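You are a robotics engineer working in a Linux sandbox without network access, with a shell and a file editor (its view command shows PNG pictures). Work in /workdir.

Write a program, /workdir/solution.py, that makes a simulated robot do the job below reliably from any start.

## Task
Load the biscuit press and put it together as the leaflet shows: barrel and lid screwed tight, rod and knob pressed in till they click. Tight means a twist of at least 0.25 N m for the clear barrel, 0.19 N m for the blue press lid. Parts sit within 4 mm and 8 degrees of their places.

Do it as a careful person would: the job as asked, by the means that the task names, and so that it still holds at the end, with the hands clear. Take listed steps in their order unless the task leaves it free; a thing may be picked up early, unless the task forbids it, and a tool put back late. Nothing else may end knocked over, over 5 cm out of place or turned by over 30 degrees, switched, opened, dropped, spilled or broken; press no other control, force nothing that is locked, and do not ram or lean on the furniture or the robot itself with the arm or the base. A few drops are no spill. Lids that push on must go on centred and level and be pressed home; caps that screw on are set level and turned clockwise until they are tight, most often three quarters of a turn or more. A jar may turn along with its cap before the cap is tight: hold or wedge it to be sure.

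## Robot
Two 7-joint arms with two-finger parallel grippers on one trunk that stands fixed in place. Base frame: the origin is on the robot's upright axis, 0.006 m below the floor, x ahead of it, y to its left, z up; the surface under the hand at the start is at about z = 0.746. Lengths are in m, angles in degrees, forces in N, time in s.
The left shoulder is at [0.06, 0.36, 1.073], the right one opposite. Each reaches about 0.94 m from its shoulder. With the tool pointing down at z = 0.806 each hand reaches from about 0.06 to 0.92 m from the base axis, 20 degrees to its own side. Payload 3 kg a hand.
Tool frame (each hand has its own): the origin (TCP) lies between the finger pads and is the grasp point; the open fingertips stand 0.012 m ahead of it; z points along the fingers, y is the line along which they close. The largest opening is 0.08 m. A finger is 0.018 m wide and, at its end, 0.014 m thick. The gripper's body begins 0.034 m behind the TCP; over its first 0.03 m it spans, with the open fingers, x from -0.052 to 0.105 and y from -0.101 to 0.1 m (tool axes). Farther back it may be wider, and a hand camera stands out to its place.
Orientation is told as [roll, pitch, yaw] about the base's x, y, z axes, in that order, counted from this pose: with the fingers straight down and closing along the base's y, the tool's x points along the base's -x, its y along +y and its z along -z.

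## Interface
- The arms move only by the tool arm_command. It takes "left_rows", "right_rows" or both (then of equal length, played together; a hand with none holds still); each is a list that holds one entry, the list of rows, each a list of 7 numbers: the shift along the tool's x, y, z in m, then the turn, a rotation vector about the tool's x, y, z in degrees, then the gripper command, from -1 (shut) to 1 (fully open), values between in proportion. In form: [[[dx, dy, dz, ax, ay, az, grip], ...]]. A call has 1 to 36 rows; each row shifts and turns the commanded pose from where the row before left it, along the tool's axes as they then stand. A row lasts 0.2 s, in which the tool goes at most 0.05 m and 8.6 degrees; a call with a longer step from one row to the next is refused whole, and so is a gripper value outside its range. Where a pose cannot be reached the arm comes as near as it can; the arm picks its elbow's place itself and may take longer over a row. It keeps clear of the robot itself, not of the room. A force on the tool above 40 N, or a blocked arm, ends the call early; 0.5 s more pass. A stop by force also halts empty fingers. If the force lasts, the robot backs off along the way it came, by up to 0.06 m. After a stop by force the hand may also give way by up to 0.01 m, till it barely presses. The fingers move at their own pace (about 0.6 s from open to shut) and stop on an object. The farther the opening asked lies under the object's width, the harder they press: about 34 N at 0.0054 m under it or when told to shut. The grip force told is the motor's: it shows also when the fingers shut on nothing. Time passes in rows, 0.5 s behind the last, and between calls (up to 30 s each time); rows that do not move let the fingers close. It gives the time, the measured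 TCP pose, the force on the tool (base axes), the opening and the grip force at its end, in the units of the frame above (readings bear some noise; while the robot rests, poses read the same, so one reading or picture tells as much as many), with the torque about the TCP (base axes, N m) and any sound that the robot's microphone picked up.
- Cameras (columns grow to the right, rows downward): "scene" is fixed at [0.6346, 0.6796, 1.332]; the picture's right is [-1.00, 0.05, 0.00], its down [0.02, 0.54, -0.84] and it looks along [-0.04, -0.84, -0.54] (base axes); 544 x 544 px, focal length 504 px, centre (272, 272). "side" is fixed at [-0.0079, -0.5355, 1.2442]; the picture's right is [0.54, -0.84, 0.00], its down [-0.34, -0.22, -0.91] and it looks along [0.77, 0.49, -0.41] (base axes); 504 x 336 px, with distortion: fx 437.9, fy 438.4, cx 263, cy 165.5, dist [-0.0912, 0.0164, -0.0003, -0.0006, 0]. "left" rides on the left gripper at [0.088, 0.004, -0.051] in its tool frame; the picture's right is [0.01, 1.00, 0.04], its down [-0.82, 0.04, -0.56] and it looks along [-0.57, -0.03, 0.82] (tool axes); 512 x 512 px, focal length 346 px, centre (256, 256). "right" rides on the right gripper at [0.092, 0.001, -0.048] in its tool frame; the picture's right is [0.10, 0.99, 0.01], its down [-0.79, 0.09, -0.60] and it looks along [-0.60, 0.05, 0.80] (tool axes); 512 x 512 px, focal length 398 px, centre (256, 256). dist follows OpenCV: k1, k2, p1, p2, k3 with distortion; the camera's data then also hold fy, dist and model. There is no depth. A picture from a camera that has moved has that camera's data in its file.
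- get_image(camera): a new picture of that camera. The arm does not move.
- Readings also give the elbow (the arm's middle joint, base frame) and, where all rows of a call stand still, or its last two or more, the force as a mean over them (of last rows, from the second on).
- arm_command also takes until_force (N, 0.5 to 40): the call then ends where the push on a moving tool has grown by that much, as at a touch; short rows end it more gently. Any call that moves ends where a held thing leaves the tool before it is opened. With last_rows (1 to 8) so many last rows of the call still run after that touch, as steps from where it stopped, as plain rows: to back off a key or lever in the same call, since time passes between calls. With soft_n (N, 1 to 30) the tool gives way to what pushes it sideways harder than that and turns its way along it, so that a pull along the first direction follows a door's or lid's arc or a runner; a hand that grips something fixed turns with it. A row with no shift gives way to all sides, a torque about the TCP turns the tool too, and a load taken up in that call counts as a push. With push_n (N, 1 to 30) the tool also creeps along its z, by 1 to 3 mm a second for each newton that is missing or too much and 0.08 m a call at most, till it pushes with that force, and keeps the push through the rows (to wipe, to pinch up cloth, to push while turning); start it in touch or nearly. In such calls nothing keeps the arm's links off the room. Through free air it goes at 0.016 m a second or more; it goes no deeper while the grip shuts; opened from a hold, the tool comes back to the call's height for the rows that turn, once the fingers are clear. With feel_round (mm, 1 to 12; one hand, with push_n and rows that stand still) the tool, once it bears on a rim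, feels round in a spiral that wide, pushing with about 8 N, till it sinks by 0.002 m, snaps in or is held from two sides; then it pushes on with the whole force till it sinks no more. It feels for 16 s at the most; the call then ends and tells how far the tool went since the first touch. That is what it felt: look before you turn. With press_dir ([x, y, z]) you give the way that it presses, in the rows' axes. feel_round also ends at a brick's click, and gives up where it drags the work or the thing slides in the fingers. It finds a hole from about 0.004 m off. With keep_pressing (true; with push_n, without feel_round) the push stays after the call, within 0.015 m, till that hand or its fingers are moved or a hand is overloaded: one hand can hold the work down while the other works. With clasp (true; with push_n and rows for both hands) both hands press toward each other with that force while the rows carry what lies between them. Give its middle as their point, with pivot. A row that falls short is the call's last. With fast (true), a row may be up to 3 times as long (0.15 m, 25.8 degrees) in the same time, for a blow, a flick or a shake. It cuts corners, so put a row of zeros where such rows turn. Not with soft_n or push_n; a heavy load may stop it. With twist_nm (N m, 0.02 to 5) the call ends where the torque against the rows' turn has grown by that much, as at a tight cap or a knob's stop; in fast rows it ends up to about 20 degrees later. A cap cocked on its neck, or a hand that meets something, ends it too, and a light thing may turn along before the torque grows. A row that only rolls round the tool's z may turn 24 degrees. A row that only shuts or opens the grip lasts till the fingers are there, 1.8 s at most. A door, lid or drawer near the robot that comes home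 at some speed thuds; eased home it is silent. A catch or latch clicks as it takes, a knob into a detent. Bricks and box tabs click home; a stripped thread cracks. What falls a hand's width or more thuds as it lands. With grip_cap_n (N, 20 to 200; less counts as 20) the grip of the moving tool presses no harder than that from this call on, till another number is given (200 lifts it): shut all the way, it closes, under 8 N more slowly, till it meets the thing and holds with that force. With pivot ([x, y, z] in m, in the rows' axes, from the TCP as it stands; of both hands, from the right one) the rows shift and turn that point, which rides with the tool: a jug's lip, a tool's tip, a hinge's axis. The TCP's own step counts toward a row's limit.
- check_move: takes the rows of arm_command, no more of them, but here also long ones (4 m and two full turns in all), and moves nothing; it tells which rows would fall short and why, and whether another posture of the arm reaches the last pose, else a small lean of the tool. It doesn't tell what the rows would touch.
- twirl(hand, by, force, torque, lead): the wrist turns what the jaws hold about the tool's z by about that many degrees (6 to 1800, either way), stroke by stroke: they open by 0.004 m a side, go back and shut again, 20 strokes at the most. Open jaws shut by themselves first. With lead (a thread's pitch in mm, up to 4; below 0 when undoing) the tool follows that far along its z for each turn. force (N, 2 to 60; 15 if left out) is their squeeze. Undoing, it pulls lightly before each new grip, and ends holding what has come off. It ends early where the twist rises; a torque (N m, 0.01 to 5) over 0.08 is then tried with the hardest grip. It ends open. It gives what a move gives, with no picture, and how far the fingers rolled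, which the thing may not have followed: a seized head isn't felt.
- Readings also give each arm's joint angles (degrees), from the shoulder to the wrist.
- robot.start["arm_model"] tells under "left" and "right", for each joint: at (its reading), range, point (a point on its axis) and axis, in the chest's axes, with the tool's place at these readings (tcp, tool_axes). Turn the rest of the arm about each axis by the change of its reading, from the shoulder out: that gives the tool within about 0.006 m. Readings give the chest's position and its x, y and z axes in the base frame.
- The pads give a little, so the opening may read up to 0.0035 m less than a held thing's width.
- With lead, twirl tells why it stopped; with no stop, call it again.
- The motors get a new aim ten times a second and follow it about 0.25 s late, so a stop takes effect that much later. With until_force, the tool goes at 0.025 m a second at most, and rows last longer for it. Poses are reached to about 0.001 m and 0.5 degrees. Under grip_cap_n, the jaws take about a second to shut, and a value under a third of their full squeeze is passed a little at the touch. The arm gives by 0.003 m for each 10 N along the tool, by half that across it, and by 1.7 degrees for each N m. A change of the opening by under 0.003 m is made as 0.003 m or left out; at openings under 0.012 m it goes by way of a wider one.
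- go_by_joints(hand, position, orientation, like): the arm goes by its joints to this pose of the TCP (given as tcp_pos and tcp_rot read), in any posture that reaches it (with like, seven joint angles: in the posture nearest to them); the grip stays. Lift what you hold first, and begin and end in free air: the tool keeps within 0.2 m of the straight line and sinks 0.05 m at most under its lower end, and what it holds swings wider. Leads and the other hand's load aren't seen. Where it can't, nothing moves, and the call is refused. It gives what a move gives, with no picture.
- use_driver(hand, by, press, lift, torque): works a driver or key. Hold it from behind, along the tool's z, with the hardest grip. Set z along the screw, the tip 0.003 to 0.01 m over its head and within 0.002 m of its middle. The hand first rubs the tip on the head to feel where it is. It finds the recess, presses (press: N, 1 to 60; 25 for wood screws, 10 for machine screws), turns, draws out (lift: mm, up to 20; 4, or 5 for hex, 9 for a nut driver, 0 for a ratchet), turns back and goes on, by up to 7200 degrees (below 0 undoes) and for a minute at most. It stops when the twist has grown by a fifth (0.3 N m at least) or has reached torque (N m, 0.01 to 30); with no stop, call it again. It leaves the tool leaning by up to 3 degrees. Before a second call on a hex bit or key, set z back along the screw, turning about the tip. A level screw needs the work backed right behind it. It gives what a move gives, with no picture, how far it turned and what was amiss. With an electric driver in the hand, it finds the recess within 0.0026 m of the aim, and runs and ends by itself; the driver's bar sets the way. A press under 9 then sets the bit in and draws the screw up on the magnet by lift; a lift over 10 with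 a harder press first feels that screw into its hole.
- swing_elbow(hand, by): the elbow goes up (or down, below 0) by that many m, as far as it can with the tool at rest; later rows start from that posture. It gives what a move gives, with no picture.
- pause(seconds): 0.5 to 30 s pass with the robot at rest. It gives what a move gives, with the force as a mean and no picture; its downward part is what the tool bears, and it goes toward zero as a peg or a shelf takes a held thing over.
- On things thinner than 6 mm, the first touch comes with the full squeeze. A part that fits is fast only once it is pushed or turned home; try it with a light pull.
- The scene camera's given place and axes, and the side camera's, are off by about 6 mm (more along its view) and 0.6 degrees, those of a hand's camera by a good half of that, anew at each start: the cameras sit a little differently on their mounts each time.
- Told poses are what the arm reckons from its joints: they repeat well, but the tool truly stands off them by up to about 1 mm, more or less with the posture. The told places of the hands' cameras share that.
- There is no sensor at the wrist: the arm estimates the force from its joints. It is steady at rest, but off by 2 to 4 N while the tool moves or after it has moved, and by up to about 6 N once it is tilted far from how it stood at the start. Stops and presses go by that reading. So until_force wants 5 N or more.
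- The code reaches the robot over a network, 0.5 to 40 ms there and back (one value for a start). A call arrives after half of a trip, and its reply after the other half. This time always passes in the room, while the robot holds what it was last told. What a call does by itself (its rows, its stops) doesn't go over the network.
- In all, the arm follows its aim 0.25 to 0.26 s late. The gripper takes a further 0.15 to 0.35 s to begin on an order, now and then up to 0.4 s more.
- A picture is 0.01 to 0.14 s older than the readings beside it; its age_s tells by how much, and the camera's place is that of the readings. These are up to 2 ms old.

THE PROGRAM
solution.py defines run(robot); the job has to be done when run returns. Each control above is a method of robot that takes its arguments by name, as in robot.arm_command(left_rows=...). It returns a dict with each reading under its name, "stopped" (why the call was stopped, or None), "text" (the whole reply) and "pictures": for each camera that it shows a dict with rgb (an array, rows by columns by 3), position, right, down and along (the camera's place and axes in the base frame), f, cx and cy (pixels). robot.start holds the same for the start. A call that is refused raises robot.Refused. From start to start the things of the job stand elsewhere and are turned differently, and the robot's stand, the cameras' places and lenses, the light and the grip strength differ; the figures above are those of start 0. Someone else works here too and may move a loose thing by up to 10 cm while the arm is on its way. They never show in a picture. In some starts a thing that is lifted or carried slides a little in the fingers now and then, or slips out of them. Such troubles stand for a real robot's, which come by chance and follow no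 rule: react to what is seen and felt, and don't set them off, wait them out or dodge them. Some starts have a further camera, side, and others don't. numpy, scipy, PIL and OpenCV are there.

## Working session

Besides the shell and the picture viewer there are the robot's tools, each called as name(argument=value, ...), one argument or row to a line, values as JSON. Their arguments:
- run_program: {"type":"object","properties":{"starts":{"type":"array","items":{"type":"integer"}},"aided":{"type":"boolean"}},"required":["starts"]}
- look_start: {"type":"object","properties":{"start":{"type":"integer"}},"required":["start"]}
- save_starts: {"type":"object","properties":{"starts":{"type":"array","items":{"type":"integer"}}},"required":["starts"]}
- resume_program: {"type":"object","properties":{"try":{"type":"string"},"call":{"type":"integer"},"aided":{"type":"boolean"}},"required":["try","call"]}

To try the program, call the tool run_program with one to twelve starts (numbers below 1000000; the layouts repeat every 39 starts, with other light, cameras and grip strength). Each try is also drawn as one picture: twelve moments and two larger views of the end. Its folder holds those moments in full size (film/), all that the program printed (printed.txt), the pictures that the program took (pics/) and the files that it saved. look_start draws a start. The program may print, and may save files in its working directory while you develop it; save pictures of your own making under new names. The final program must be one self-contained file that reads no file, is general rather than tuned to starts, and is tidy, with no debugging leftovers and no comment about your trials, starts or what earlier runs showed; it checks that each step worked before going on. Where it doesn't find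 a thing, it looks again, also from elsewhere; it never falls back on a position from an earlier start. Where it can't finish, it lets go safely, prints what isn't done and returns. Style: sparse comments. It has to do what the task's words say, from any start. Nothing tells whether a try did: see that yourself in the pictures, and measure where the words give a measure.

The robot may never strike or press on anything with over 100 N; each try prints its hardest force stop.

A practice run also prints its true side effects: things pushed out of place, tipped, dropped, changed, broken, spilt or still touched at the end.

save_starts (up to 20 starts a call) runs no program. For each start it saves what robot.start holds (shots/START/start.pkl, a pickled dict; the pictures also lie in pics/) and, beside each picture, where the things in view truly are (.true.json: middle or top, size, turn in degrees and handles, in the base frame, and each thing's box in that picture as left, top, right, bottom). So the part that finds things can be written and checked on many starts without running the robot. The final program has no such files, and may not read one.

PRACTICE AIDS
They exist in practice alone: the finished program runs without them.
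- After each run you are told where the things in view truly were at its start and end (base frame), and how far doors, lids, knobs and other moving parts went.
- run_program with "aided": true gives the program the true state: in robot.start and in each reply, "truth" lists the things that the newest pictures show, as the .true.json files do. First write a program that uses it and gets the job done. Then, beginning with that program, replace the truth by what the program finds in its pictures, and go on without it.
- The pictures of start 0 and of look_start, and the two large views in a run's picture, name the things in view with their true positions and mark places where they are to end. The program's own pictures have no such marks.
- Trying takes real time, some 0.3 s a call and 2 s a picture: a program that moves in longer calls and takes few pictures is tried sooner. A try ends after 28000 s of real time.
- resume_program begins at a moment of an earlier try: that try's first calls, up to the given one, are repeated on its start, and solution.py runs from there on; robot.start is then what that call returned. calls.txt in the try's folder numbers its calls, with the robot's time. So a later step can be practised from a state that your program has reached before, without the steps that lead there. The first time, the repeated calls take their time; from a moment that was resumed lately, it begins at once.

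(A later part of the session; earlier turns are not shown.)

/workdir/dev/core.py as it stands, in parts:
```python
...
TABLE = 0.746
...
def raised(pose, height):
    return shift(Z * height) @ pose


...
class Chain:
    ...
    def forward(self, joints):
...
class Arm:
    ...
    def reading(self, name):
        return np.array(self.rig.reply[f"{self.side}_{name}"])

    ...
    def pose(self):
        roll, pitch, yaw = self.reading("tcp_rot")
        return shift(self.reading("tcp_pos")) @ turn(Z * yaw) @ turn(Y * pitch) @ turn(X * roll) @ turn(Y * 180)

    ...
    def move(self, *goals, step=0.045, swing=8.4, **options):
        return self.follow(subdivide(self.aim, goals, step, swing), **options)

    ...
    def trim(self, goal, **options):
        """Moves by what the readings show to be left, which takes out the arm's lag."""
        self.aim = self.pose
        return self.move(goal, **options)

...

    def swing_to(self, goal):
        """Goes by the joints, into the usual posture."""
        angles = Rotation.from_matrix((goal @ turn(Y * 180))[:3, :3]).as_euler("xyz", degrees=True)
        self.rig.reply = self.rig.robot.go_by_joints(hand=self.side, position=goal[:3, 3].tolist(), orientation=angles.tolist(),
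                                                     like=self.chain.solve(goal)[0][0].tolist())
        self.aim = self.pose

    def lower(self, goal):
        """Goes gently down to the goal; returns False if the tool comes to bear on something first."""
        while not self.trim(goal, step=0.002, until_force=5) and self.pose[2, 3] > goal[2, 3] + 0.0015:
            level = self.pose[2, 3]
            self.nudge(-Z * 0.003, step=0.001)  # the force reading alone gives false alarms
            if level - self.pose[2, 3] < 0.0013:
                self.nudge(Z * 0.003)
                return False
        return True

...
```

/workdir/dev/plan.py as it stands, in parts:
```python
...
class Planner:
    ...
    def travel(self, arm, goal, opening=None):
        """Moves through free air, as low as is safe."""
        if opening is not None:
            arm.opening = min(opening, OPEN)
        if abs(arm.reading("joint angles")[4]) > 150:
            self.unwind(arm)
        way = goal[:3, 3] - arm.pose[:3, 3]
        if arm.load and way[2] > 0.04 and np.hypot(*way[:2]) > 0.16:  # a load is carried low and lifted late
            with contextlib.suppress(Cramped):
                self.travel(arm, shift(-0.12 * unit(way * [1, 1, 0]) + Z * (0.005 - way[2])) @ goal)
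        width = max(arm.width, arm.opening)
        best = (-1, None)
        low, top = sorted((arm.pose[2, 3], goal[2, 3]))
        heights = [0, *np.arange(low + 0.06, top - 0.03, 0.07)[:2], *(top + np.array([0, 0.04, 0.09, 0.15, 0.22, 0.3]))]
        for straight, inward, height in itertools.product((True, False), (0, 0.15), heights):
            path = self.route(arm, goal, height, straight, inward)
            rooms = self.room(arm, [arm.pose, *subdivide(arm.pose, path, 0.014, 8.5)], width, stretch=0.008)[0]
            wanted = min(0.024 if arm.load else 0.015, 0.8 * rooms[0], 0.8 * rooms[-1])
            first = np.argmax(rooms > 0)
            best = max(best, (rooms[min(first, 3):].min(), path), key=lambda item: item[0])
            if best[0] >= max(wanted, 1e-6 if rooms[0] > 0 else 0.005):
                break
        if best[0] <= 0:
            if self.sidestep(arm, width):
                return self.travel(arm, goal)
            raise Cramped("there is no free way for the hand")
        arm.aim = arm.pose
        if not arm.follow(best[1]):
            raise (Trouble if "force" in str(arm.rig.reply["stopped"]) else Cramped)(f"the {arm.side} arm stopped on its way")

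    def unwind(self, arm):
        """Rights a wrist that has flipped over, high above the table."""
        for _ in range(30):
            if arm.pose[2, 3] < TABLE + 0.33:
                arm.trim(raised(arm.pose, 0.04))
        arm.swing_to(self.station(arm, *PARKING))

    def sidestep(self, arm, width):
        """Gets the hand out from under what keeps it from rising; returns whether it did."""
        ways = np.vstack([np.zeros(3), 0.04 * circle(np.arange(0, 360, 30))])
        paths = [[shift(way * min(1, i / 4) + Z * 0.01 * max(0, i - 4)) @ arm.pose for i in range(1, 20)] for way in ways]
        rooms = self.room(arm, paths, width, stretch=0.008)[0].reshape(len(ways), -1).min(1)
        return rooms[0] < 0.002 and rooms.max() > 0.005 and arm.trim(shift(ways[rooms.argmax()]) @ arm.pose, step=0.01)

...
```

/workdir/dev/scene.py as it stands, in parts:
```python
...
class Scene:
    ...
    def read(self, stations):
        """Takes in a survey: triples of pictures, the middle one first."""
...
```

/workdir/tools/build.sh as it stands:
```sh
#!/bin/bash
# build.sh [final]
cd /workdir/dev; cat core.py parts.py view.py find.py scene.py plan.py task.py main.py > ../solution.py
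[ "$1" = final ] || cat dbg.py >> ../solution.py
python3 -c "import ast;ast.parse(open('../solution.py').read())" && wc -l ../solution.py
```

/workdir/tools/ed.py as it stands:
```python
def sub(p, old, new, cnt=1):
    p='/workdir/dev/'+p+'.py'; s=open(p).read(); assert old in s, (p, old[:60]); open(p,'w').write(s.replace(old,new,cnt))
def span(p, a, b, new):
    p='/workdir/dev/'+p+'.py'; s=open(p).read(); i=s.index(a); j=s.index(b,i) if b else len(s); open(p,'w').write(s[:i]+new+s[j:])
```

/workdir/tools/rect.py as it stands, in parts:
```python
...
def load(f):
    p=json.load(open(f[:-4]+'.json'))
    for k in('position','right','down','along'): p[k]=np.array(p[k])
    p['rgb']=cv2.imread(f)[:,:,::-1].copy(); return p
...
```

```bash
cd /workdir && cat dev/dbg.py && cat tools/ov.sh
```

```text
import pickle, traceback, time, os, json
T = {}; TRIALS = []; LOG = []; FITS = []; STATES = {}; N = [0]; OUT = open('trace.txt', 'w')
def say(*a): print(*a, file=OUT, flush=True)
def _f(v, k=1000, d=1): return '[' + ' '.join(f'{x * k:.{d}f}' for x in np.ravel(v)) + ']'
class Spy:
    def __init__(s, robot):
        s.r = robot; s.start = s.take(robot.start); s.Refused = robot.Refused; s.resumed = s.start.get('t', 9) > 1
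        if s.resumed: s.start = pickle.load(open('/workdir/runs/%s/log.pkl' % open('/workdir/resume.txt').read().split()[0], 'rb'))[3]
    def take(s, r):
        for t in r.get('truth', []):
            n = t['name'].split()[-1] if t['name'] != 'chilled dough log' else 'dough'; t['call'] = N[0]; T[n] = t
        return r
    def get_image(s, **a): N[0] += 1; return s.take(s.r.get_image(**a))
    def go_by_joints(s, **a): N[0] += 1; say('  . go_by_joints', a); return s.take(s.r.go_by_joints(**a))
    def arm_command(s, **a):
        N[0] += 1; l = s.take(s.r.arm_command(**a)); h = 'left' if 'left_rows' in a else 'right'; o = 'right' if h == 'left' else 'left'
        ex = {k[:40]: str(v)[:(30 if 'changed by as much' in str(v) else 75 if k == 'stopped' else 160)] for k, v in l.items() if not k.startswith(('stops so far', 'stopped in', 'left_', 'right_', 'chest', 'truth', 'pictures', 'text', 'left joints', 'right joints', 'arm_model')) and k != 't' and v is not None}
        who = [f.name for f in traceback.extract_stack() if f.name not in ('play', 'follow', 'move', 'command', 'arm_command', 'w', '<lambda>', '__enter__', '__exit__')][-2:]
        if who[-1] == 'view': return l
        say('  .', N[0], '/'.join(who), h[0], len(a[h + '_rows'][0]), round(l['t']), _f(l[h + '_tcp_pos']), _f(l[h + '_tcp_rot'], 1, 0), 'F', _f(l[h + '_force'], 1, 0), 'Tz', l[h + '_torque'][2], l[o + '_torque'][2], 'w %.1f' % (1e3 * l[h + '_gripper_width']), l[h + '_finger_force'], ('!! %s' % ex) if ex else '', _f(l[h + '_joint angles'], 1, 0) if 'reach,' in str(ex) else '')
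        return l
_view = Arm.view
def view(a):
    v = _view(a); v.n = N[0]; v.side = a.side
    if len(LOG) > 160: os.makedirs('more', exist_ok=True); cv2.imwrite(f'more/{N[0]}.png', v.image[..., ::-1].astype(np.uint8))
    LOG.append(dict(n=N[0], cam=(v.told.copy(), v.focal, v.centre), side=a.side, other=(a.other.pose, a.other.width), tool=v.tool, width=v.width, error=a.mount_error.copy(), k=Part.scale, table=JOB.scene.table, load={p.name: g for p, g in a.load.items()},
                    poses={p.name: p.pose.copy() for p in JOB.scene.placed()}, press=[p.name for p in JOB.press], T={n: t for n, t in T.items() if n in SHAPES}))
    return v
Arm.view = view
_fit = fit
def fit(group, views, freedom, *a, **k):
    r = _fit(group, views, freedom, *a, **k); who = [f.name for f in traceback.extract_stack() if f.name[0] != '<'][-2]; p = group[-1]; c = (r.motion @ p.pose)[:3, 3]; A = k.get('axes', np.eye(3))
    if not views or who in ('spot', 'sharpen'): return r
    FITS.append(dict(who=who, group={q.name: q.pose.copy() for q in group}, views=[v.n for v in views], freedom=freedom, cover={q.name: q.pose.copy() for q in k.get('cover', ())}, result=tuple(r)))
    t = T.get(p.name)
    if who == 'fit_press' and len(views) == 1 and 'axes' in k: say('   side', views[0].n, _f((c - p.centre) @ A), '%.2f' % r.score); return r
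    say('  fit', who, p.name, [v.n for v in views][-3:], 'moved', _f((c - p.centre) @ A), 'rot %.1f' % sum(between(np.eye(4), r.motion)[1] @ A), ('err %s%s tilt %s' % (_f((c - t['centre']) @ A), '' if t['call'] >= views[0].n else '(old)', t.get('tilt'))) if t else '', 'grow %.1f%%' % (100 * r.growth) if r.growth else '', *(['mount', _f(r.mount[:3]), _f(r.mount[3:], 1, 2)] if who == 'calibrate' else []), 'score %.2f %.2f' % (r.score, r.worst))
    return r
def snapshot(name):
    S = JOB.scene
    STATES[N[0]] = dict(name=name, k=Part.scale, table=S.table, clutter=S.clutter, bare=S.bare, press=[p.name for p in S.press], clicks=JOB.rig.clicks,
        rev=S.parts['barrel'].reversible, parts={n: (None if p.pose is None else p.pose.copy(), p.stand) for n, p in S.parts.items()}, reply={k: v for k, v in JOB.rig.reply.items() if k not in ('pictures', 'truth')},
        arms=[dict(aim=a.aim.copy(), opening=a.opening, mount_error=a.mount_error.copy(), mount_slack=a.mount_slack, eye=a.eye, pitch=a.pitch, load={p.name: g for p, g in a.load.items()}) for a in JOB.arms])
def restore(job, st):
    S = job.scene; Part.scale, S.table, S.clutter, S.bare = st['k'], st['table'], st['clutter'], st['bare']; S.press[:] = [S.parts[n] for n in st['press']]
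    for n, (pose, stand) in st['parts'].items(): S.parts[n].pose, S.parts[n].stand = pose, stand
    S.parts['barrel'].reversible = st.get('rev', True)
    for a, d in zip(job.arms, st['arms']): a.__dict__.update(d); a.load = {S.parts[n]: g for n, g in d['load'].items()}
def wrap(cls, name):
    f = getattr(cls, name)
    def w(s, *a, **k):
        say(' >', name, N[0], *[getattr(x, 'name', None) or getattr(x, 'side', None) or (x if isinstance(x, str) else '') for x in a])
        try: return f(s, *a, **k)
        except Trouble as e: say(' <', name, N[0], 'TROUBLE', e); raise
    setattr(cls, name, w)
for _n in 'survey pick set_down screw try_lid sink click tighten_lid tighten_barrel'.split(): wrap(Job, _n)
_spot = Scene.spot
def spot(s, part, views, lost=()):
    r = _spot(s, part, views, lost); t = T.get(part.name); f = sorted(s.found, key=lambda x: -x[0]); b = f[0]
    rival = next((x[0] for x in f if x[2] is not None and np.linalg.norm(x[2][:3, 3] - b[2][:3, 3]) > 0.03), 0) if b[2] is not None else 0
    say('   spot', part.name, r and _f(part.centre, d=0), r and 'z%.1f' % part.pose[2, 2], part.stand, 'score %.2f rival %.2f' % (b[0], rival), *(['err', _f(part.centre - t['centre'], d=0) if r else t['centre'], 'tilt', t.get('tilt')] if t else []))
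    return r
Scene.spot = spot
_update = Scene.update
def update(s, views):
    say('   presence', *['%s %.2f' % (p.name, s.presence(p, p.pose, views)) + ('/%.0f' % (1e3 * np.linalg.norm(p.centre - T[p.name]['centre'])) if p.name in T else '') for p in s.placed() if p not in s.press[1:]])
    _update(s, views)
    if s.press and 'foot' in T: say('   press err', _f(s.press[0].centre - T['foot']['centre']), 'score %.2f' % agreement([(p, p.pose) for p in s.press if p.name in ('foot', 'lid')], views, np.zeros((1, 3)))[0])
Scene.update = update
_sight = Job.sight
def sight(s, arm, mate, views):
    (p, g), = arm.load.items(); _sight(s, arm, mate, views); h = arm.load[p]; A = turn(Z * (heading(arm.pose[:3, 1]) - 90))[:3, :3]
    d = between(np.eye(4), h @ np.linalg.inv(g))[1]; msg = ['  SIGHT', p.name, 'shift', _f(((arm.pose @ h)[:3, 3] - (arm.pose @ g)[:3, 3]) @ A), 'turn', _f(d, 1, 1)]
    if p.name in T and mate.name in T and min(T[p.name]['call'], T[mate.name]['call']) >= views[0].n:
        true = np.array(T[p.name]['centre']) - T[mate.name]['centre']
        msg += ['relerr', _f(((arm.pose @ h)[:3, 3] - mate.centre - true) @ A), 'blind', _f(((arm.pose @ g)[:3, 3] - mate.centre - true) @ A), 'tilt', T[p.name].get('tilt')]
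    say(*msg)
Job.sight = sight
_init = Job.__init__; _steps = Job.steps
def init(s, r):
    global JOB; JOB = s; _init(s, r)
def steps(s):
    def one(name, step):
        def w():
            snapshot(name); say('STEP', N[0], name)
            try: step()
            except Exception as e:
                snapshot(name); say('FAILED', N[0], name, repr(e)[:200], [f.name for f in traceback.extract_tb(e.__traceback__) if f.name not in ('w', '<lambda>', '__enter__')]); raise
        return name, w
    out = [one(*x) for x in _steps(s)]
    if s.rig.robot.resumed:
        d, n = open('/workdir/resume.txt').read().split()[:2]; N[0] = int(n); st = pickle.load(open(f'/workdir/runs/{d}/log.pkl', 'rb'))[2][N[0]]; restore(s, st); s.rig.reply = st['reply']
        out = out[[x[0] for x in out].index(st['name']) - ('back' in open('/workdir/resume.txt').read()):]
        if 'only' in open('/workdir/resume.txt').read(): out = out[:int(open('/workdir/resume.txt').read().split('only')[1].split()[0])]
        if 'recover' in open('/workdir/resume.txt').read(): s.free_hands(); s.survey()
    return out
Job.__init__ = init; Job.steps = steps
_run = run
def run(robot):
    try:
        _run(Spy(robot))
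        if T: JOB.rig.robot.get_image(camera='scene')
    except Exception: say('CRASH', traceback.format_exc()); print('CRASH')
    say('END t %.0f k %.4f table %.4f cpu %.0f' % (JOB.rig.reply['t'], Part.scale, JOB.scene.table or 0, time.process_time()))
    if 'foot' in T: say('SEAT', *[f"{n} {_f(np.array(T[n]['centre']) - [*T['foot']['centre'][:2], JOB.seat(p)], d=0)}{T[n].get('tilt') or ''}" for n, p in JOB.parts.items() if n in T and p in JOB.press])
    pickle.dump((LOG, FITS, STATES, {k: v for k, v in JOB.rig.robot.start.items() if k != 'truth'}), open('log.pkl', 'wb'))
#!/bin/bash
# ov.sh RUN [FROM [TO]]: overview of a trace
sed -n "/${2:-STEP}/,/${3:-^SEAT}/p" /workdir/runs/$1/trace.txt | grep -vE '^  \.|^   side|fit sight|fit fit_press|enters_hub|^ <|^ > (surv|pick)' | sed 's/\[[0-9, ]*\] moved/mv/; s/ rot 0.0//; s/ grow [-0-9.]*%//' | awk '/fit refined/{h=$0; next} {if(h!="" && $1!="SIGHT") print h; h=""; print}' | cut -c1-${W:-160}
```

```bash
cd /workdir && cat dev/view.py dev/find.py
```

```text
def corners(low, high):
    return np.stack(np.meshgrid(*np.transpose([low, high])), -1).reshape(-1, 3)


def finger_boxes(width):
    """Opposite corners of the pads and of the fingers above them, in the tool frame."""
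    boxes = np.array([[[-9, 0, -5], [9, 14, 12]], [[-10.5, 2, -34], [10.5, 25, -5]]]) / 1000 + Y * width / 2
    return np.sort(np.concatenate([boxes, boxes * [1, -1, 1]]), axis=1)


def sample(image, pixels):
    flat = np.zeros((pixels.size // 512 + 1, 256, 2), np.float32)
    flat.reshape(-1)[:pixels.size] = pixels.reshape(-1)
    values = cv2.remap(image, flat, None, cv2.INTER_LINEAR).reshape(-1, *image.shape[2:])
    return values[:pixels.size // 2].reshape(pixels.shape[:-1] + image.shape[2:])


def vertex(before, at, after):
    """Where between three samples their parabola is lowest."""
    return np.clip((before - after) / (2 * (before + after - 2 * at) + 1e-6), -0.5, 0.5)


class View:
    """One picture of a hand camera. The error of its mount (shift and turn, tool axes) is shared with its other pictures."""

    def __init__(self, picture, tool, width, error):
        self.tool, self.width, self.error = tool, width, error
        self.told = shift(picture["position"])
        self.told[:3, :3] = np.transpose([picture["right"], picture["down"], picture["along"]])
        self.focal, self.centre = picture["f"], np.array([picture["cx"], picture["cy"]]) - 0.5
        self.image = np.asarray(picture["rgb"], np.float32)
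        self.mount(error)
        self.free = np.zeros(self.image.shape[:2], np.float32)
        self.free[3:-3, 3:-3] = 1
        for low, high in finger_boxes(width):
            self.blank(apply(tool, corners(low - 0.003, high + 0.003)))

    def mount(self, error):
        self.position = self.told[:3, 3] + self.tool[:3, :3] @ error[:3]
        self.axes = (turn(self.tool[:3, :3] @ error[3:]) @ self.told)[:3, :3].T

    def displace(self, vector):
        self.told = shift(vector) @ self.told
        self.mount(self.error)

    def project(self, points):
        local = (points - self.position) @ self.axes.T
        return self.focal * local[..., :2] / np.maximum(local[..., 2:], 0.005) + self.centre

    def rays(self, pixels):
        return (pixels - self.centre) / self.focal @ self.axes[:2] + self.axes[2]

    def normals(self, points, tangents):
        along = unit(self.project(points + tangents * 1e-4) - self.project(points))
        return along[:, ::-1] * [1, -1]

    def blank(self, points):
        cv2.fillConvexPoly(self.free, cv2.convexHull(self.project(points).astype(np.int32)), 0)

    def sees(self, points):
        return sample(self.free, self.project(points)) > 0.99

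    def hues(self):
        smooth = cv2.GaussianBlur(self.image, (0, 0), 1) + 8
        light = smooth.mean(2)
        return np.log(np.dstack([smooth[..., 0] / smooth[..., 1], smooth[..., 2] / smooth[..., 1], light / np.median(light[::4, ::4])]))

    def likeness(self, colour, pixels):
        low, high = np.transpose(colour).astype(np.float32)
        hues = sample(self.hues, pixels)
        from_above = self.axes[2, 2] < -0.55  # the sides of things lie in shade
        beyond = np.maximum(low - hues, hues - high).clip(0) @ np.float32([12, 8, 3 * from_above])
        return (1 - beyond).clip(0)

    def glints(self):
        """How much brighter than its surroundings the brightest spot near each pixel is."""
        blue = np.log(self.image[..., 2] + 8)
        return cv2.dilate(cv2.GaussianBlur(blue, (0, 0), 1.5) - cv2.GaussianBlur(blue, (0, 0), 7), np.ones((9, 9)))

    def shows_table(self, points):
        """Which of the points fall on pixels of the table's colour."""
        middle = square(20, 0.0075) * [1, 3, 1] + [0.6, 0, TABLE]
        middle = middle[self.sees(middle)]
        if not len(middle):
            return np.zeros(len(points), bool)
        table = np.median(sample(self.hues, self.project(middle)), 0)
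        return (np.abs(sample(self.hues, self.project(points)) - table) < [0.08, 0.1, 0.6]).all(1)

    def grain(self):
        """The doubled angle of the edges' normals, as vectors whose length saturates with contrast."""
        smooth = cv2.GaussianBlur(np.sqrt(self.image + 8), (0, 0), 1)
        du, dv = cv2.Sobel(smooth, -1, 1, 0, scale=1 / 8), cv2.Sobel(smooth, -1, 0, 1, scale=1 / 8)
        uu, vv, uv = (cv2.GaussianBlur(product.mean(2), (0, 0), 0.8) for product in (du * du, dv * dv, du * dv))
        return np.dstack([uu - vv, 2 * uv]) / (uu + vv + 0.1 ** 2)[..., None]


def stereo(view, others):
    """Sweeps level planes through pictures taken side by side; gives the table's height and the points above it."""
    def detail(one):
        light = np.sqrt(one.image + 8)
        return cv2.GaussianBlur(light, (0, 0), 0.9) - cv2.GaussianBlur(light, (0, 0), 5)

    def height(index):
        return view.position[2] - 1 / (0.7 + 0.06 * index)

    def landing(pixels, level):
        rays = view.rays(pixels)
        return view.position + rays * ((level - view.position[2]) / rays[:, 2])[:, None]

    frame = np.float32([[128, 64], [384, 64], [384, 256], [128, 256]])
    levels = height(np.arange(135))
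    own, details = detail(view), [detail(other) for other in others]
    costs = []
    for level in levels:
        cost, valid = 0, view.free
        for other, image in zip(others, details):
            warp = cv2.getPerspectiveTransform(np.float32(other.project(landing(frame, level))), frame), own.shape[1::-1]
            cost = cost + cv2.absdiff(cv2.warpPerspective(image, *warp), own)
            valid = valid * cv2.warpPerspective(other.free, *warp, flags=cv2.INTER_NEAREST)
        costs.append(cv2.blur(cv2.transform(cost, np.ones((1, 3))) + 1000 * (1 - valid), (7, 7))[::2, ::2].copy())
    costs = np.array(costs)

    near = np.flatnonzero(np.abs(levels - TABLE) < 0.045)
    judged = costs[near].max(0) < 15
    votes = np.log(costs[near][:, judged] + 0.01).mean(1)
    top = 1 + votes[1:-1].argmin()
    table = height(near[top] + vertex(*votes[top - 1:top + 2]))

    best = 1 + costs[1:-1].argmin(0)
    around = np.take_along_axis(costs, best + np.arange(-1, 2)[:, None, None], 0)
    rival = np.where(np.abs(np.arange(len(levels), dtype=np.int16)[:, None, None] - np.int16(best)) > 3, costs, 99).min(0)
    sure = judged & (around[1] < 0.7 * rival) & (around[1] < 0.65 * costs[levels < table + 0.005].min(0))
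    rows, columns = np.nonzero(cv2.filterSpeckles(np.int16(best * sure), 0, 14, 1)[0])
    level = height(best + vertex(*around))[rows, columns]
    return table, landing(2.0 * np.stack([columns, rows], 1), level)


Fit = collections.namedtuple("Fit", "motion growth mount score worst")


def edges(part, pose, view, spacing, cover):
    points, tangents = part.outline(pose, view.position, spacing)
    shown = np.ones(len(points), bool)
    for other in cover:
        if other is not part and other.colour is not CLEAR:
            shown &= ~other.hides(points, view.position, other.pose)
    return points[shown], view.normals(points[shown], tangents[shown])


def match(part, pose, view, offsets, cover=(), spacing=5):
    """How well the picture shows the part at each offset from the pose, and how much of it is in sight there."""
    points, normals = edges(part, pose, view, spacing, cover)
    if len(points) < 6:
        return np.zeros((2, len(offsets)))
    moves = np.float32(view.project(pose[:3, 3] + offsets) - view.project(pose[:3, 3]))[:, None]
    pixels = moves + np.float32(view.project(points))
    u, v = np.float32(normals.T)
    free = sample(view.free, pixels)
    grain = sample(view.grain, pixels)
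    score = (free * (grain[..., 0] * (u * u - v * v) + grain[..., 1] * 2 * u * v)).sum(1) / (free.sum(1) + 2)
    pixels = moves + np.float32(view.project(part.patch(pose)))
    tint = np.maximum(view.likeness(part.colour, pixels), 0.5 - sample(view.free, pixels)).mean(1)
    return score.clip(0) * np.minimum(1, tint / 0.6), np.clip(2 * free.mean(1) - 0.6, 0, 1)


def square(count, step):
    line = np.arange(-count, count + 1) * step
    return np.stack(np.meshgrid(line, line, [0]), -1).reshape(-1, 3)


def search(part, views, rests, cells, cover=()):
    """Scores and poses, best first, of the part in any of its resting poses near any of the cells."""
    middle = rests[0][:3, 3]
    seen = np.array([view.sees(cells + middle) for view in views])
    alike = np.array([np.max([view.likeness(part.colour, view.project(cells + point))
                              for point in (part.patch(rests[0])[::3] if len(rests) == 1 else [middle])], 0) for view in views])
    likely = (seen * alike).sum(0) > 0.6 * seen.sum(0)
    offsets = square(8, 0.0025)
    found = []
    for tile in np.unique(np.round(cells[likely] / 0.035), axis=0) * 0.035:
        near = sorted((view for view in views if view.sees(tile + middle + offsets[::36]).mean() > 0.3),
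                      key=lambda view: np.linalg.norm(view.position - tile - middle))[:4]
        for rest in rests * bool(near):
            total, weight = 0, 0.5
            for view in near:
                score, sight = match(part, shift(tile) @ rest, view, offsets, cover)
                total += sight * (0.8 * cv2.dilate(score.reshape(17, 17), np.ones((3, 3))).ravel() + 0.2 * score)
                weight += sight
                if (total / weight).max() < 0.14 and weight.min() > 1.4:
                    break
            found.append(((total / weight).max(), shift(tile + offsets[(total / weight).argmax()]) @ rest))
    return sorted(found, key=lambda item: -item[0])


def agreement(items, views, offsets, cover=(), spacing=5):
    """How well all the views show the items, which are parts with their poses, at each offset."""
    score, sight = np.stack([match(*item, view, offsets, cover, spacing) for item in items for view in views], 1)
    return (score * sight).sum(0) / (sight.sum(0) + 0.3)


def settle(part, views, pose, rise, cover=()):
    """The best score within a few mm of the pose, and the pose that has it."""
    offsets = np.concatenate([square(7, 0.0005) + Z * height for height in np.arange(-rise, rise + 1e-6, 0.00075)])
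    scores = agreement([(part, pose)], views, offsets, cover, 2.5) * (1 - 18 * np.linalg.norm(offsets, axis=1))
    return scores.max(), shift(offsets[scores.argmax()]) @ pose


def leaning(part, views, centre, tilts, rise, cover=()):
    """The pose near the centre that matches best, among those that lean by one of the tilts."""
    leans = {tuple(circle(side) * tilt) for side in range(0, 360, 30) for tilt in tilts}
    return max((settle(part, views, shift(centre) @ turn(lean), rise, cover) for lean in leans), key=lambda item: item[0])[1]


def evidence(part, pose, views):
    """How many more of the part's edges show than are missing; unlike a score, it favours the pose that explains more."""
    found = [(match(part, pose, view, square(1, 0.0005), (), 2.5), edges(part, pose, view, 2.5, ())[0]) for view in views]
    return sum((score.max() - 0.35) * sight.max() * len(points) for (score, sight), points in found)


def nearest_edges(view, pixels, normals, reach):
    """How far along each normal the picture's edge lies, and how clear it is."""
    steps = np.arange(-reach - 2, reach + 2.1, 0.5)
    across = pixels[:, None] + steps[:, None] * normals[:, None]
    along = normals[:, None, ::-1] * [1, -1]
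    profile = sum(sample(view.image, across + along * side) for side in (-2, -1, 0, 1, 2)) / 5
    slope = np.linalg.norm(ndimage.gaussian_filter1d(profile, 1.3, axis=1, order=1, mode="nearest"), axis=2)
    before, at, after = slope[:, :-2], slope[:, 1:-1], slope[:, 2:]
    clarity = at ** 2 / (at ** 2 + 3 ** 2 + 0.1 * at.max(1, keepdims=True) ** 2) * (at >= before) * (at > after)
    clarity *= (sample(view.free, across[:, 1:-1]) > 0.99) & (sample(view.free, pixels[:, None]) > 0.99)
    pick = np.arange(len(pixels)), (clarity * np.exp(-(steps[1:-1] / reach) ** 2)).argmax(1)
    distance = steps[1:-1][pick[1]] + 0.5 * vertex(-before[pick], -at[pick], -after[pick])
    return distance, clarity[pick]


def fit(group, views, freedom, slack=(0, 0), axes=np.eye(3), cover=(), roam=0.006):
    """Draws a rigid group of parts onto the edges in the views.

    freedom is the expected spread of its shift and turn in the given axes and of its scale, slack that of the mounts.
    Returns the motion of the group, its change of scale, the change of the last view's mount, and how well it matches,
    on the whole and at worst."""
    mounts = [id(view.error) for view in views]
    slots = [slice(7 + 6 * mounts.index(mount), 13 + 6 * mounts.index(mount)) for mount in mounts]
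    spread = np.concatenate([freedom, *[np.repeat(slack, 3)] * len(views)])
    centre = group[-1].centre
    state = np.zeros(len(spread))

    def update():
        for view, slot in zip(views, slots):
            view.mount(view.error + state[slot])
        motion = shift(axes @ state[:3]) @ turn(axes @ state[3:6], centre)
        grow = shift(centre) @ np.diag([*[1 + state[6]] * 3, 1]) @ shift(-centre)
        return motion, [(part, motion @ grow @ part.pose) for part in group]

    motion, posed = update()
    for reach in [0, 5] * bool(roam) + [3, 2, 2]:
        rows, gaps, weights = [], [], []
        for view, slot in zip(views, slots):
            if not reach:
                step = 1.3 * np.linalg.norm(view.position - centre) / view.focal
                offsets = square(int(roam / step) + 1, step) @ view.axes
                jump = offsets[sum(np.prod(match(*item, view, offsets, cover), 0) for item in posed).argmax()]
            for part, pose in posed:
                points, normals = edges(part, pose, view, 1.5, cover)
                pixels = view.project(points)
                if reach:
                    gap, clarity = nearest_edges(view, pixels, normals, reach)
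                else:
                    gap, clarity = (normals * (view.project(points + jump) - pixels)).sum(1), view.sees(points)
                sight, lever = points - view.position, points - centre
                rate = view.focal * normals @ view.axes[:2] - np.outer((normals * (pixels - view.centre)).sum(1), view.axes[2])
                rate /= np.maximum(sight @ view.axes[2], 0.005)[:, None]
                row = np.zeros((len(points), len(state)))
                row[:, :7] = np.column_stack([rate @ axes, np.radians(np.cross(lever, rate)) @ axes, (lever * rate).sum(1)])
                row[:, slot] = -np.hstack([rate @ view.tool[:3, :3], np.radians(np.cross(sight, rate)) @ view.tool[:3, :3]])
                rows.append(row * spread)
                gaps.append(gap + row @ state)
                weights.append(clarity)
        rows, gaps, weights = map(np.concatenate, (rows, gaps, weights))
        solution = state / np.maximum(spread, 1e-9)
        for width in np.geomspace(reach, 0.5, 7) if reach else (100, 30, 10):
            trust = rows.T * weights / (1 + ((gaps - rows @ solution) / width) ** 2) ** 2
            solution = np.linalg.solve(trust @ rows + (2 if reach else 100) * np.eye(len(state)), trust @ gaps)
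        state = solution * spread
        motion, posed = update()
    score, sight = np.hstack([match(*item, view, np.zeros((1, 3)), cover) for view in views for item in posed])
    for view in views:
        view.mount(view.error)
    return Fit(motion, state[6], state[slots[-1]], score @ sight / (sight.sum() + 0.1), score[sight > 0.3].min(initial=1))
```

```bash
cd /workdir && grep -n "reach" runs/053_start163/trace.txt | head -8 | cut -c1-420; echo; head -12 runs/054_start163/trace.txt | cut -c1-330; grep -n go_by runs/054_start163/trace.txt | head -2| cut -c1-400; python3 -c "
import pickle
s=pickle.load(open('runs/053_start163/log.pkl','rb'))[3]
print(s['arm_model']['left']['range'], s['arm_model']['right']['range'])"
```

```text
62:  . 123 reach/trim r 7 133 [523.7 -254.5 750.0] [0 0 0] F [-0 0 -1] Tz 0.23 0.0 w 75.1 0.0  
94:  . 177 reach/trim l 4 215 [654.9 10.2 770.8] [0 0 15] F [-1 -0 0] Tz -0.06 -0.08 w 64.6 0.0  
139:  . 225 reach/trim r 12 292 [803.3 -70.7 758.1] [-15 -0 117] F [1 1 -3] Tz 0.43 -0.3 w 64.9 0.1  
204:  . 354 reach/trim l 10 433 [761.3 5.5 758.4] [0 -15 -52] F [-0 -1 1] Tz -0.06 0.01 w 64.9 0.0  
275:  . 494 reach/trim r 7 587 [432.8 -86.2 823.8] [0 0 0] F [-0 0 -0] Tz 0.17 -0.16 w 64.9 0.1  
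292:  . 515 go/travel r 36 632 [841.3 -333.7 854.0] [-37 -20 74] F [0 -2 -3] Tz 0.35 -0.27 w 74.5 0.0 !! {'right hand out of reach, approached as f': 'row 19 (row 19: joint 5, 6, 7 at its end (1 is at the shoulder); short by 0.002 m and 9.0 degrees)'} [-6 69 20 42 161 -31 120]
293:  . 516 go/travel r 30 633 [841.3 -333.6 854.1] [-36 -20 73] F [-0 0 -1] Tz 0.18 -0.17 w 74.5 0.1 !! {'right hand out of reach, approached as f': 'row 1 (row 1: joint 5, 6, 7 at its end (1 is at the shoulder); short by 0.004 m and 6.0 degrees)'} [-6 69 20 41 162 -31 120]
294:  . 517 go/travel r 33 634 [841.8 -333.8 854.5] [-36 -20 72] F [-1 0 -1] Tz 0.16 -0.2 w 74.5 0.0 !! {'right hand out of reach, approached as f': 'row 1 (row 1: joint 5, 6, 7 at its end (1 is at the shoulder); short by 0.004 m and 7.0 degrees)'} [-6 71 20 38 162 -33 120]

  . 534 gripping/squeeze r 2 655 [636.3 -249.4 787.8] [-8 12 172] F [0 -1 -1] Tz 0.14 -0.26 w 57.5 34.1  
  . 535 gripping/squeeze r 2 656 [636.3 -249.4 787.8] [-8 12 172] F [0 -1 -1] Tz 0.14 -0.27 w 57.5 34.3  
  . 536 gripping/squeeze r 2 657 [636.3 -249.4 787.7] [-8 12 172] F [0 -1 -1] Tz 0.14 -0.29 w 57.5 34.1  
 > set_down 536 right
  . 537 unwind/trim r 1 658 [634.5 -249.6 807.3] [-8 12 172] F [-1 1 -2] Tz 0.1 -0.19 w 57.5 34.2 !! {'right hand out of reach, approached as f': 'row 1 (row 1: joint 5, 6 at its end (1 is at the shoulder); short by 0.021 m and 1.0 degrees)'} [-1 47 17 88 165 -33 28]
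  . 538 unwind/trim r 1 659 [632.8 -249.4 816.9] [-8 13 172] F [-1 0 -1] Tz 0.1 -0.19 w 57.5 33.6 !! {'right hand out of reach, approached as f': 'row 1 (row 1: joint 5, 6 at its end (1 is at the shoulder); short by 0.03 m and 0.0 degrees)'} [-1 45 16 89 165 -33 28]
  . 539 unwind/trim r 1 660 [631.8 -249.7 827.6] [-8 14 172] F [-0 -1 -2] Tz 0.05 -0.25 w 57.5 34.3 !! {'right hand out of reach, approached as f': 'row 1 (row 1: joint 5, 6 at its end (1 is at the shoulder); short by 0.03 m and 0.0 degrees)'} [-2 44 17 91 165 -32 28]
  . 540 unwind/trim r 1 660 [631.1 -249.3 836.4] [-8 14 172] F [-1 -1 -1] Tz -0.02 -0.2 w 57.5 34.0 !! {'right hand out of reach, approached as f': 'row 1 (row 1: joint 5, 6 at its end (1 is at the shoulder); short by 0.031 m and 0.0 degrees)'} [-2 43 17 91 165 -33 29]
  . 541 unwind/trim r 1 661 [629.6 -250.2 845.5] [-8 14 172] F [-1 1 -1] Tz -0.03 -0.2 w 57.5 33.7 !! {'right hand out of reach, approached as f': 'row 1 (row 1: joint 5, 6 at its end (1 is at the shoulder); short by 0.031 m and 0.0 degrees)'} [-3 41 18 92 165 -33 29]
  . 542 unwind/trim r 1 662 [628.5 -249.9 855.0] [-8 15 172] F [-1 0 -2] Tz 0.0 -0.18 w 57.5 34.2 !! {'right hand out of reach, approached as f': 'row 1 (row 1: joint 5, 6 at its end (1 is at the shoulder); short by 0.031 m and 0.0 degrees)'} [-2 40 18 93 165 -33 29]
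  . 543 unwind/trim r 1 662 [627.0 -250.5 864.5] [-8 15 171] F [-0 -1 -1] Tz 0.24 -0.2 w 57.5 34.1 !! {'right hand out of reach, approached as f': 'row 1 (row 1: joint 5, 6 at its end (1 is at the shoulder); short by 0.031 m and 1.0 degrees)'} [-3 38 19 94 165 -33 29]
  . 544 unwind/trim r 1 663 [626.1 -251.2 872.9] [-9 16 171] F [0 -1 -1] Tz -0.02 -0.23 w 57.5 33.6 !! {'right hand out of reach, approached as f': 'row 1 (row 1: joint 5, 6 at its end (1 is at the shoulder); short by 0.031 m and 1.0 degrees)'} [-4 37 19 95 165 -32 29]
35:  . go_by_joints {'hand': 'right', 'position': [0.4270220348925305, -0.4284, 1.0945506910504457], 'orientation': [0.0, 20.202922640112995, 0.0], 'like': [-4.994791896381994, -18.792272126029523, -3.5655996895686646, 132.6014262447688, -3.9702558280984084, 86.2054484908243, -7.2100590471341945]}
64:    self.rig.reply = self.rig.robot.go_by_joints(hand=self.side, position=goal[:3, 3].tolist(), orientation=angles.tolist(),
[[-164.0, 164.0], [-99.0, 99.0], [-164.0, 164.0], [6.0, 174.0], [-164.0, 164.0], [-33.0, 179.0], [-209.0, 119.0]] [[-164.0, 164.0], [-99.0, 99.0], [-164.0, 164.0], [6.0, 174.0], [-164.0, 164.0], [-33.0, 179.0], [-209.0, 119.0]]
```

```bash
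cd /workdir && sed -n 283,312p runs/053_start163/trace.txt | cut -c1-200
```

```text
  . 501 park/travel r 18 605 [425.4 -428.7 1093.8] [0 20 0] F [1 0 -2] Tz 0.01 -0.15 w 63.6 0.1  
  . 502 go/travel l 18 610 [431.8 89.0 883.5] [-0 0 -120] F [-0 -1 -0] Tz -0.06 0.1 w 79.9 0.0  
  . 505 look_over_press/circle_round l 6 612 [432.7 89.2 883.2] [0 0 -30] F [1 0 -1] Tz -0.01 0.1 w 79.9 0.1  
  fit fit_press barrel [504, 507] moved [-0.1 -0.4 0.0] rot 0.0 err [0.1 -0.7 0.7] tilt 0  score 0.66 0.67
  . 508 park/travel l 12 616 [427.7 436.5 1092.3] [-0 20 0] F [0 0 -2] Tz -0.31 0.05 w 79.9 0.1  
 > pick 508 lid   
  . 509 go/travel r 12 620 [723.6 -283.4 813.0] [42 0 -45] F [-0 -1 -1] Tz 0.24 -0.21 w 79.6 0.1  
  . 512 locate/circle_round r 6 624 [723.2 -282.6 812.3] [-0 42 -135] F [0 -1 -2] Tz 0.3 -0.13 w 79.6 0.1  
  fit locate lid [511, 514] moved [-2.1 0.1 -0.4] rot 0.0 err [-0.0 -0.8 -0.1] tilt 0 grow -1.6% score 0.72 0.60
  . 515 go/travel r 36 632 [841.3 -333.7 854.0] [-37 -20 74] F [0 -2 -3] Tz 0.35 -0.27 w 74.5 0.0 !! {'right hand out of reach, approached as f': 'row 19 (row 19: joint 5, 6, 7 at its end (1 is at the
  . 516 go/travel r 30 633 [841.3 -333.6 854.1] [-36 -20 73] F [-0 0 -1] Tz 0.18 -0.17 w 74.5 0.1 !! {'right hand out of reach, approached as f': 'row 1 (row 1: joint 5, 6, 7 at its end (1 is at the s
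  . 517 go/travel r 33 634 [841.8 -333.8 854.5] [-36 -20 72] F [-1 0 -1] Tz 0.16 -0.2 w 74.5 0.0 !! {'right hand out of reach, approached as f': 'row 1 (row 1: joint 5, 6, 7 at its end (1 is at the sh
  . 518 go/travel r 18 638 [754.8 -247.5 784.0] [0 42 -164] F [-0 -1 -2] Tz 0.38 -0.25 w 74.5 0.0  
  . 519 reach/trim r 7 640 [754.7 -245.2 750.8] [-0 42 -165] F [-1 1 -0] Tz 0.3 -0.23 w 74.5 0.0  
  . 520 grip/jaws r 1 642 [754.7 -245.5 751.0] [-0 42 -165] F [-1 2 -1] Tz 0.23 -0.22 w 57.5 34.0  
  . 521 pick/nudge r 3 643 [754.3 -245.7 781.4] [-0 42 -165] F [-1 -2 -2] Tz 0.2 -0.22 w 57.5 34.4  
 > set_down 521 right
  . 522 go/travel r 18 646 [682.3 -246.5 789.5] [-4 18 -176] F [-1 -0 -1] Tz 0.07 -0.19 w 57.5 34.5 !! {'right hand out of reach, approached as f': 'row 6 (row 6: joint 5, 6 at its end (1 is at the sh
  . 523 go/travel r 12 646 [680.1 -246.9 789.3] [-4 18 -177] F [-0 0 -3] Tz 0.12 -0.18 w 57.5 34.1 !! {'right hand out of reach, approached as f': 'row 1 (row 1: joint 5, 6 at its end (1 is at the sho
  . 524 go/travel r 12 647 [676.1 -247.1 788.7] [-4 17 -178] F [-0 0 -3] Tz 0.09 -0.16 w 57.5 33.9 !! {'right hand out of reach, approached as f': 'row 1 (row 1: joint 5, 6 at its end (1 is at the sho
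  . 525 go/travel r 12 648 [672.3 -247.6 788.9] [-5 17 -179] F [0 1 -3] Tz 0.04 -0.16 w 57.5 34.2 !! {'right hand out of reach, approached as f': 'row 1 (row 1: joint 5, 6 at its end (1 is at the shou
  . 526 go/travel r 12 649 [669.3 -248.0 788.2] [-5 16 -179] F [-0 0 -4] Tz 0.22 -0.2 w 57.5 33.6 !! {'right hand out of reach, approached as f': 'row 1 (row 1: joint 5, 6 at its end (1 is at the shou
  . 527 go/travel r 12 649 [666.9 -247.4 788.4] [-4 16 -179] F [-1 -0 -3] Tz 0.02 -0.17 w 57.5 34.0 !! {'right hand out of reach, approached as f': 'row 1 (row 1: joint 5, 6 at its end (1 is at the sh
  . 528 go/travel r 12 650 [659.7 -248.3 788.2] [-6 15 179] F [-0 0 -2] Tz 0.09 -0.26 w 57.5 33.8 !! {'right hand out of reach, approached as f': 'row 1 (row 1: joint 5, 6 at its end (1 is at the shou
  . 529 go/travel r 18 651 [653.8 -248.7 787.9] [-6 14 176] F [0 0 -2] Tz 0.09 -0.25 w 57.5 34.1 !! {'right hand out of reach, approached as f': 'row 1 (row 1: joint 5, 6 at its end (1 is at the shoul
  . 530 go/travel r 12 652 [651.3 -249.1 788.4] [-6 14 177] F [-0 1 -3] Tz 0.18 -0.24 w 57.5 33.6 !! {'right hand out of reach, approached as f': 'row 1 (row 1: joint 5, 6 at its end (1 is at the shou
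  . 531 go/travel r 18 653 [645.3 -248.8 787.5] [-7 13 174] F [0 0 -2] Tz 0.04 -0.26 w 57.5 33.3 !! {'right hand out of reach, approached as f': 'row 1 (row 1: joint 5, 6 at its end (1 is at the shoul
  . 532 go/travel r 15 653 [642.1 -248.7 788.5] [-6 13 175] F [0 0 -2] Tz 0.09 -0.26 w 57.5 34.3 !! {'right hand out of reach, approached as f': 'row 1 (row 1: joint 5, 6 at its end (1 is at the shoul
  . 533 go/travel r 18 654 [636.1 -249.6 787.9] [-8 12 172] F [0 -1 -1] Tz 0.11 -0.26 w 57.5 34.3 !! {'right hand out of reach, approached as f': 'row 1 (row 1: joint 5, 6 at its end (1 is at the shou
 < set_down 533 TROUBLE there is no free way for the hand
```

```bash
cd /workdir && cp -r dev dev_bak10 && cat > /tmp/e1.py <<'EOF'
exec(open('/workdir/tools/ed.py').read())
span('plan', '    def unwind(self, arm):', '    def sidestep(', '''    def unwind(self, arm):
        """Rights a wrist that has flipped over, high above the table: it bends the other way and rolls back."""
        for _ in range(30):
            if arm.pose[2, 3] < TABLE + 0.28:
                arm.trim(raised(arm.pose, 0.04))
        flipped = arm.reading("joint angles")
        bent, righted = ([*flipped[:4], roll, 35, flipped[6]] for roll in (flipped[4], 0))
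        arm.move(*arm.chain.forward(np.vstack([np.linspace(flipped, bent, 12), np.linspace(bent, righted, 24)]))[0])

''')
span('core', '    def swing_to(self, goal):', '    def lower(', '')
sub('plan', 'if abs(arm.reading("joint angles")[4]) > 150:', 'if abs(arm.reading("joint angles")[4]) > 145:')
EOF
cat tools/ed.py; python3 /tmp/e1.py; grep -n "def lower" -B6 dev/core.py; grep -n "def sidestep" -B4 dev/plan.py; bash tools/build.sh; echo "053_start163 533 recover only 1" > resume.txt; cat runs/054_start163/calls.txt | sed -n 530,536p
```

```text
def sub(p, old, new, cnt=1):
    p='/workdir/dev/'+p+'.py'; s=open(p).read(); assert old in s, (p, old[:60]); open(p,'w').write(s.replace(old,new,cnt))
def span(p, a, b, new):
    p='/workdir/dev/'+p+'.py'; s=open(p).read(); i=s.index(a); j=s.index(b,i) if b else len(s); open(p,'w').write(s[:i]+new+s[j:])
214-
215-    def align(self, goal):
216-        for _ in range(6):
217-            if np.linalg.norm((self.pose - goal)[:2, 3]) > 0.00035:
218-                self.trim(goal)
219-
220:    def lower(self, goal):
128-        flipped = arm.reading("joint angles")
129-        bent, righted = ([*flipped[:4], roll, 35, flipped[6]] for roll in (flipped[4], 0))
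130-        arm.move(*arm.chain.forward(np.vstack([np.linspace(flipped, bent, 12), np.linspace(bent, righted, 24)]))[0])
131-
132:    def sidestep(self, arm, width):
2042 ../solution.py
530 651.8 s arm_command
531 652.6 s arm_command
532 653.4 s arm_command
533 654.2 s arm_command
534 655.1 s arm_command
535 656.1 s arm_command
536 657.0 s arm_command
```

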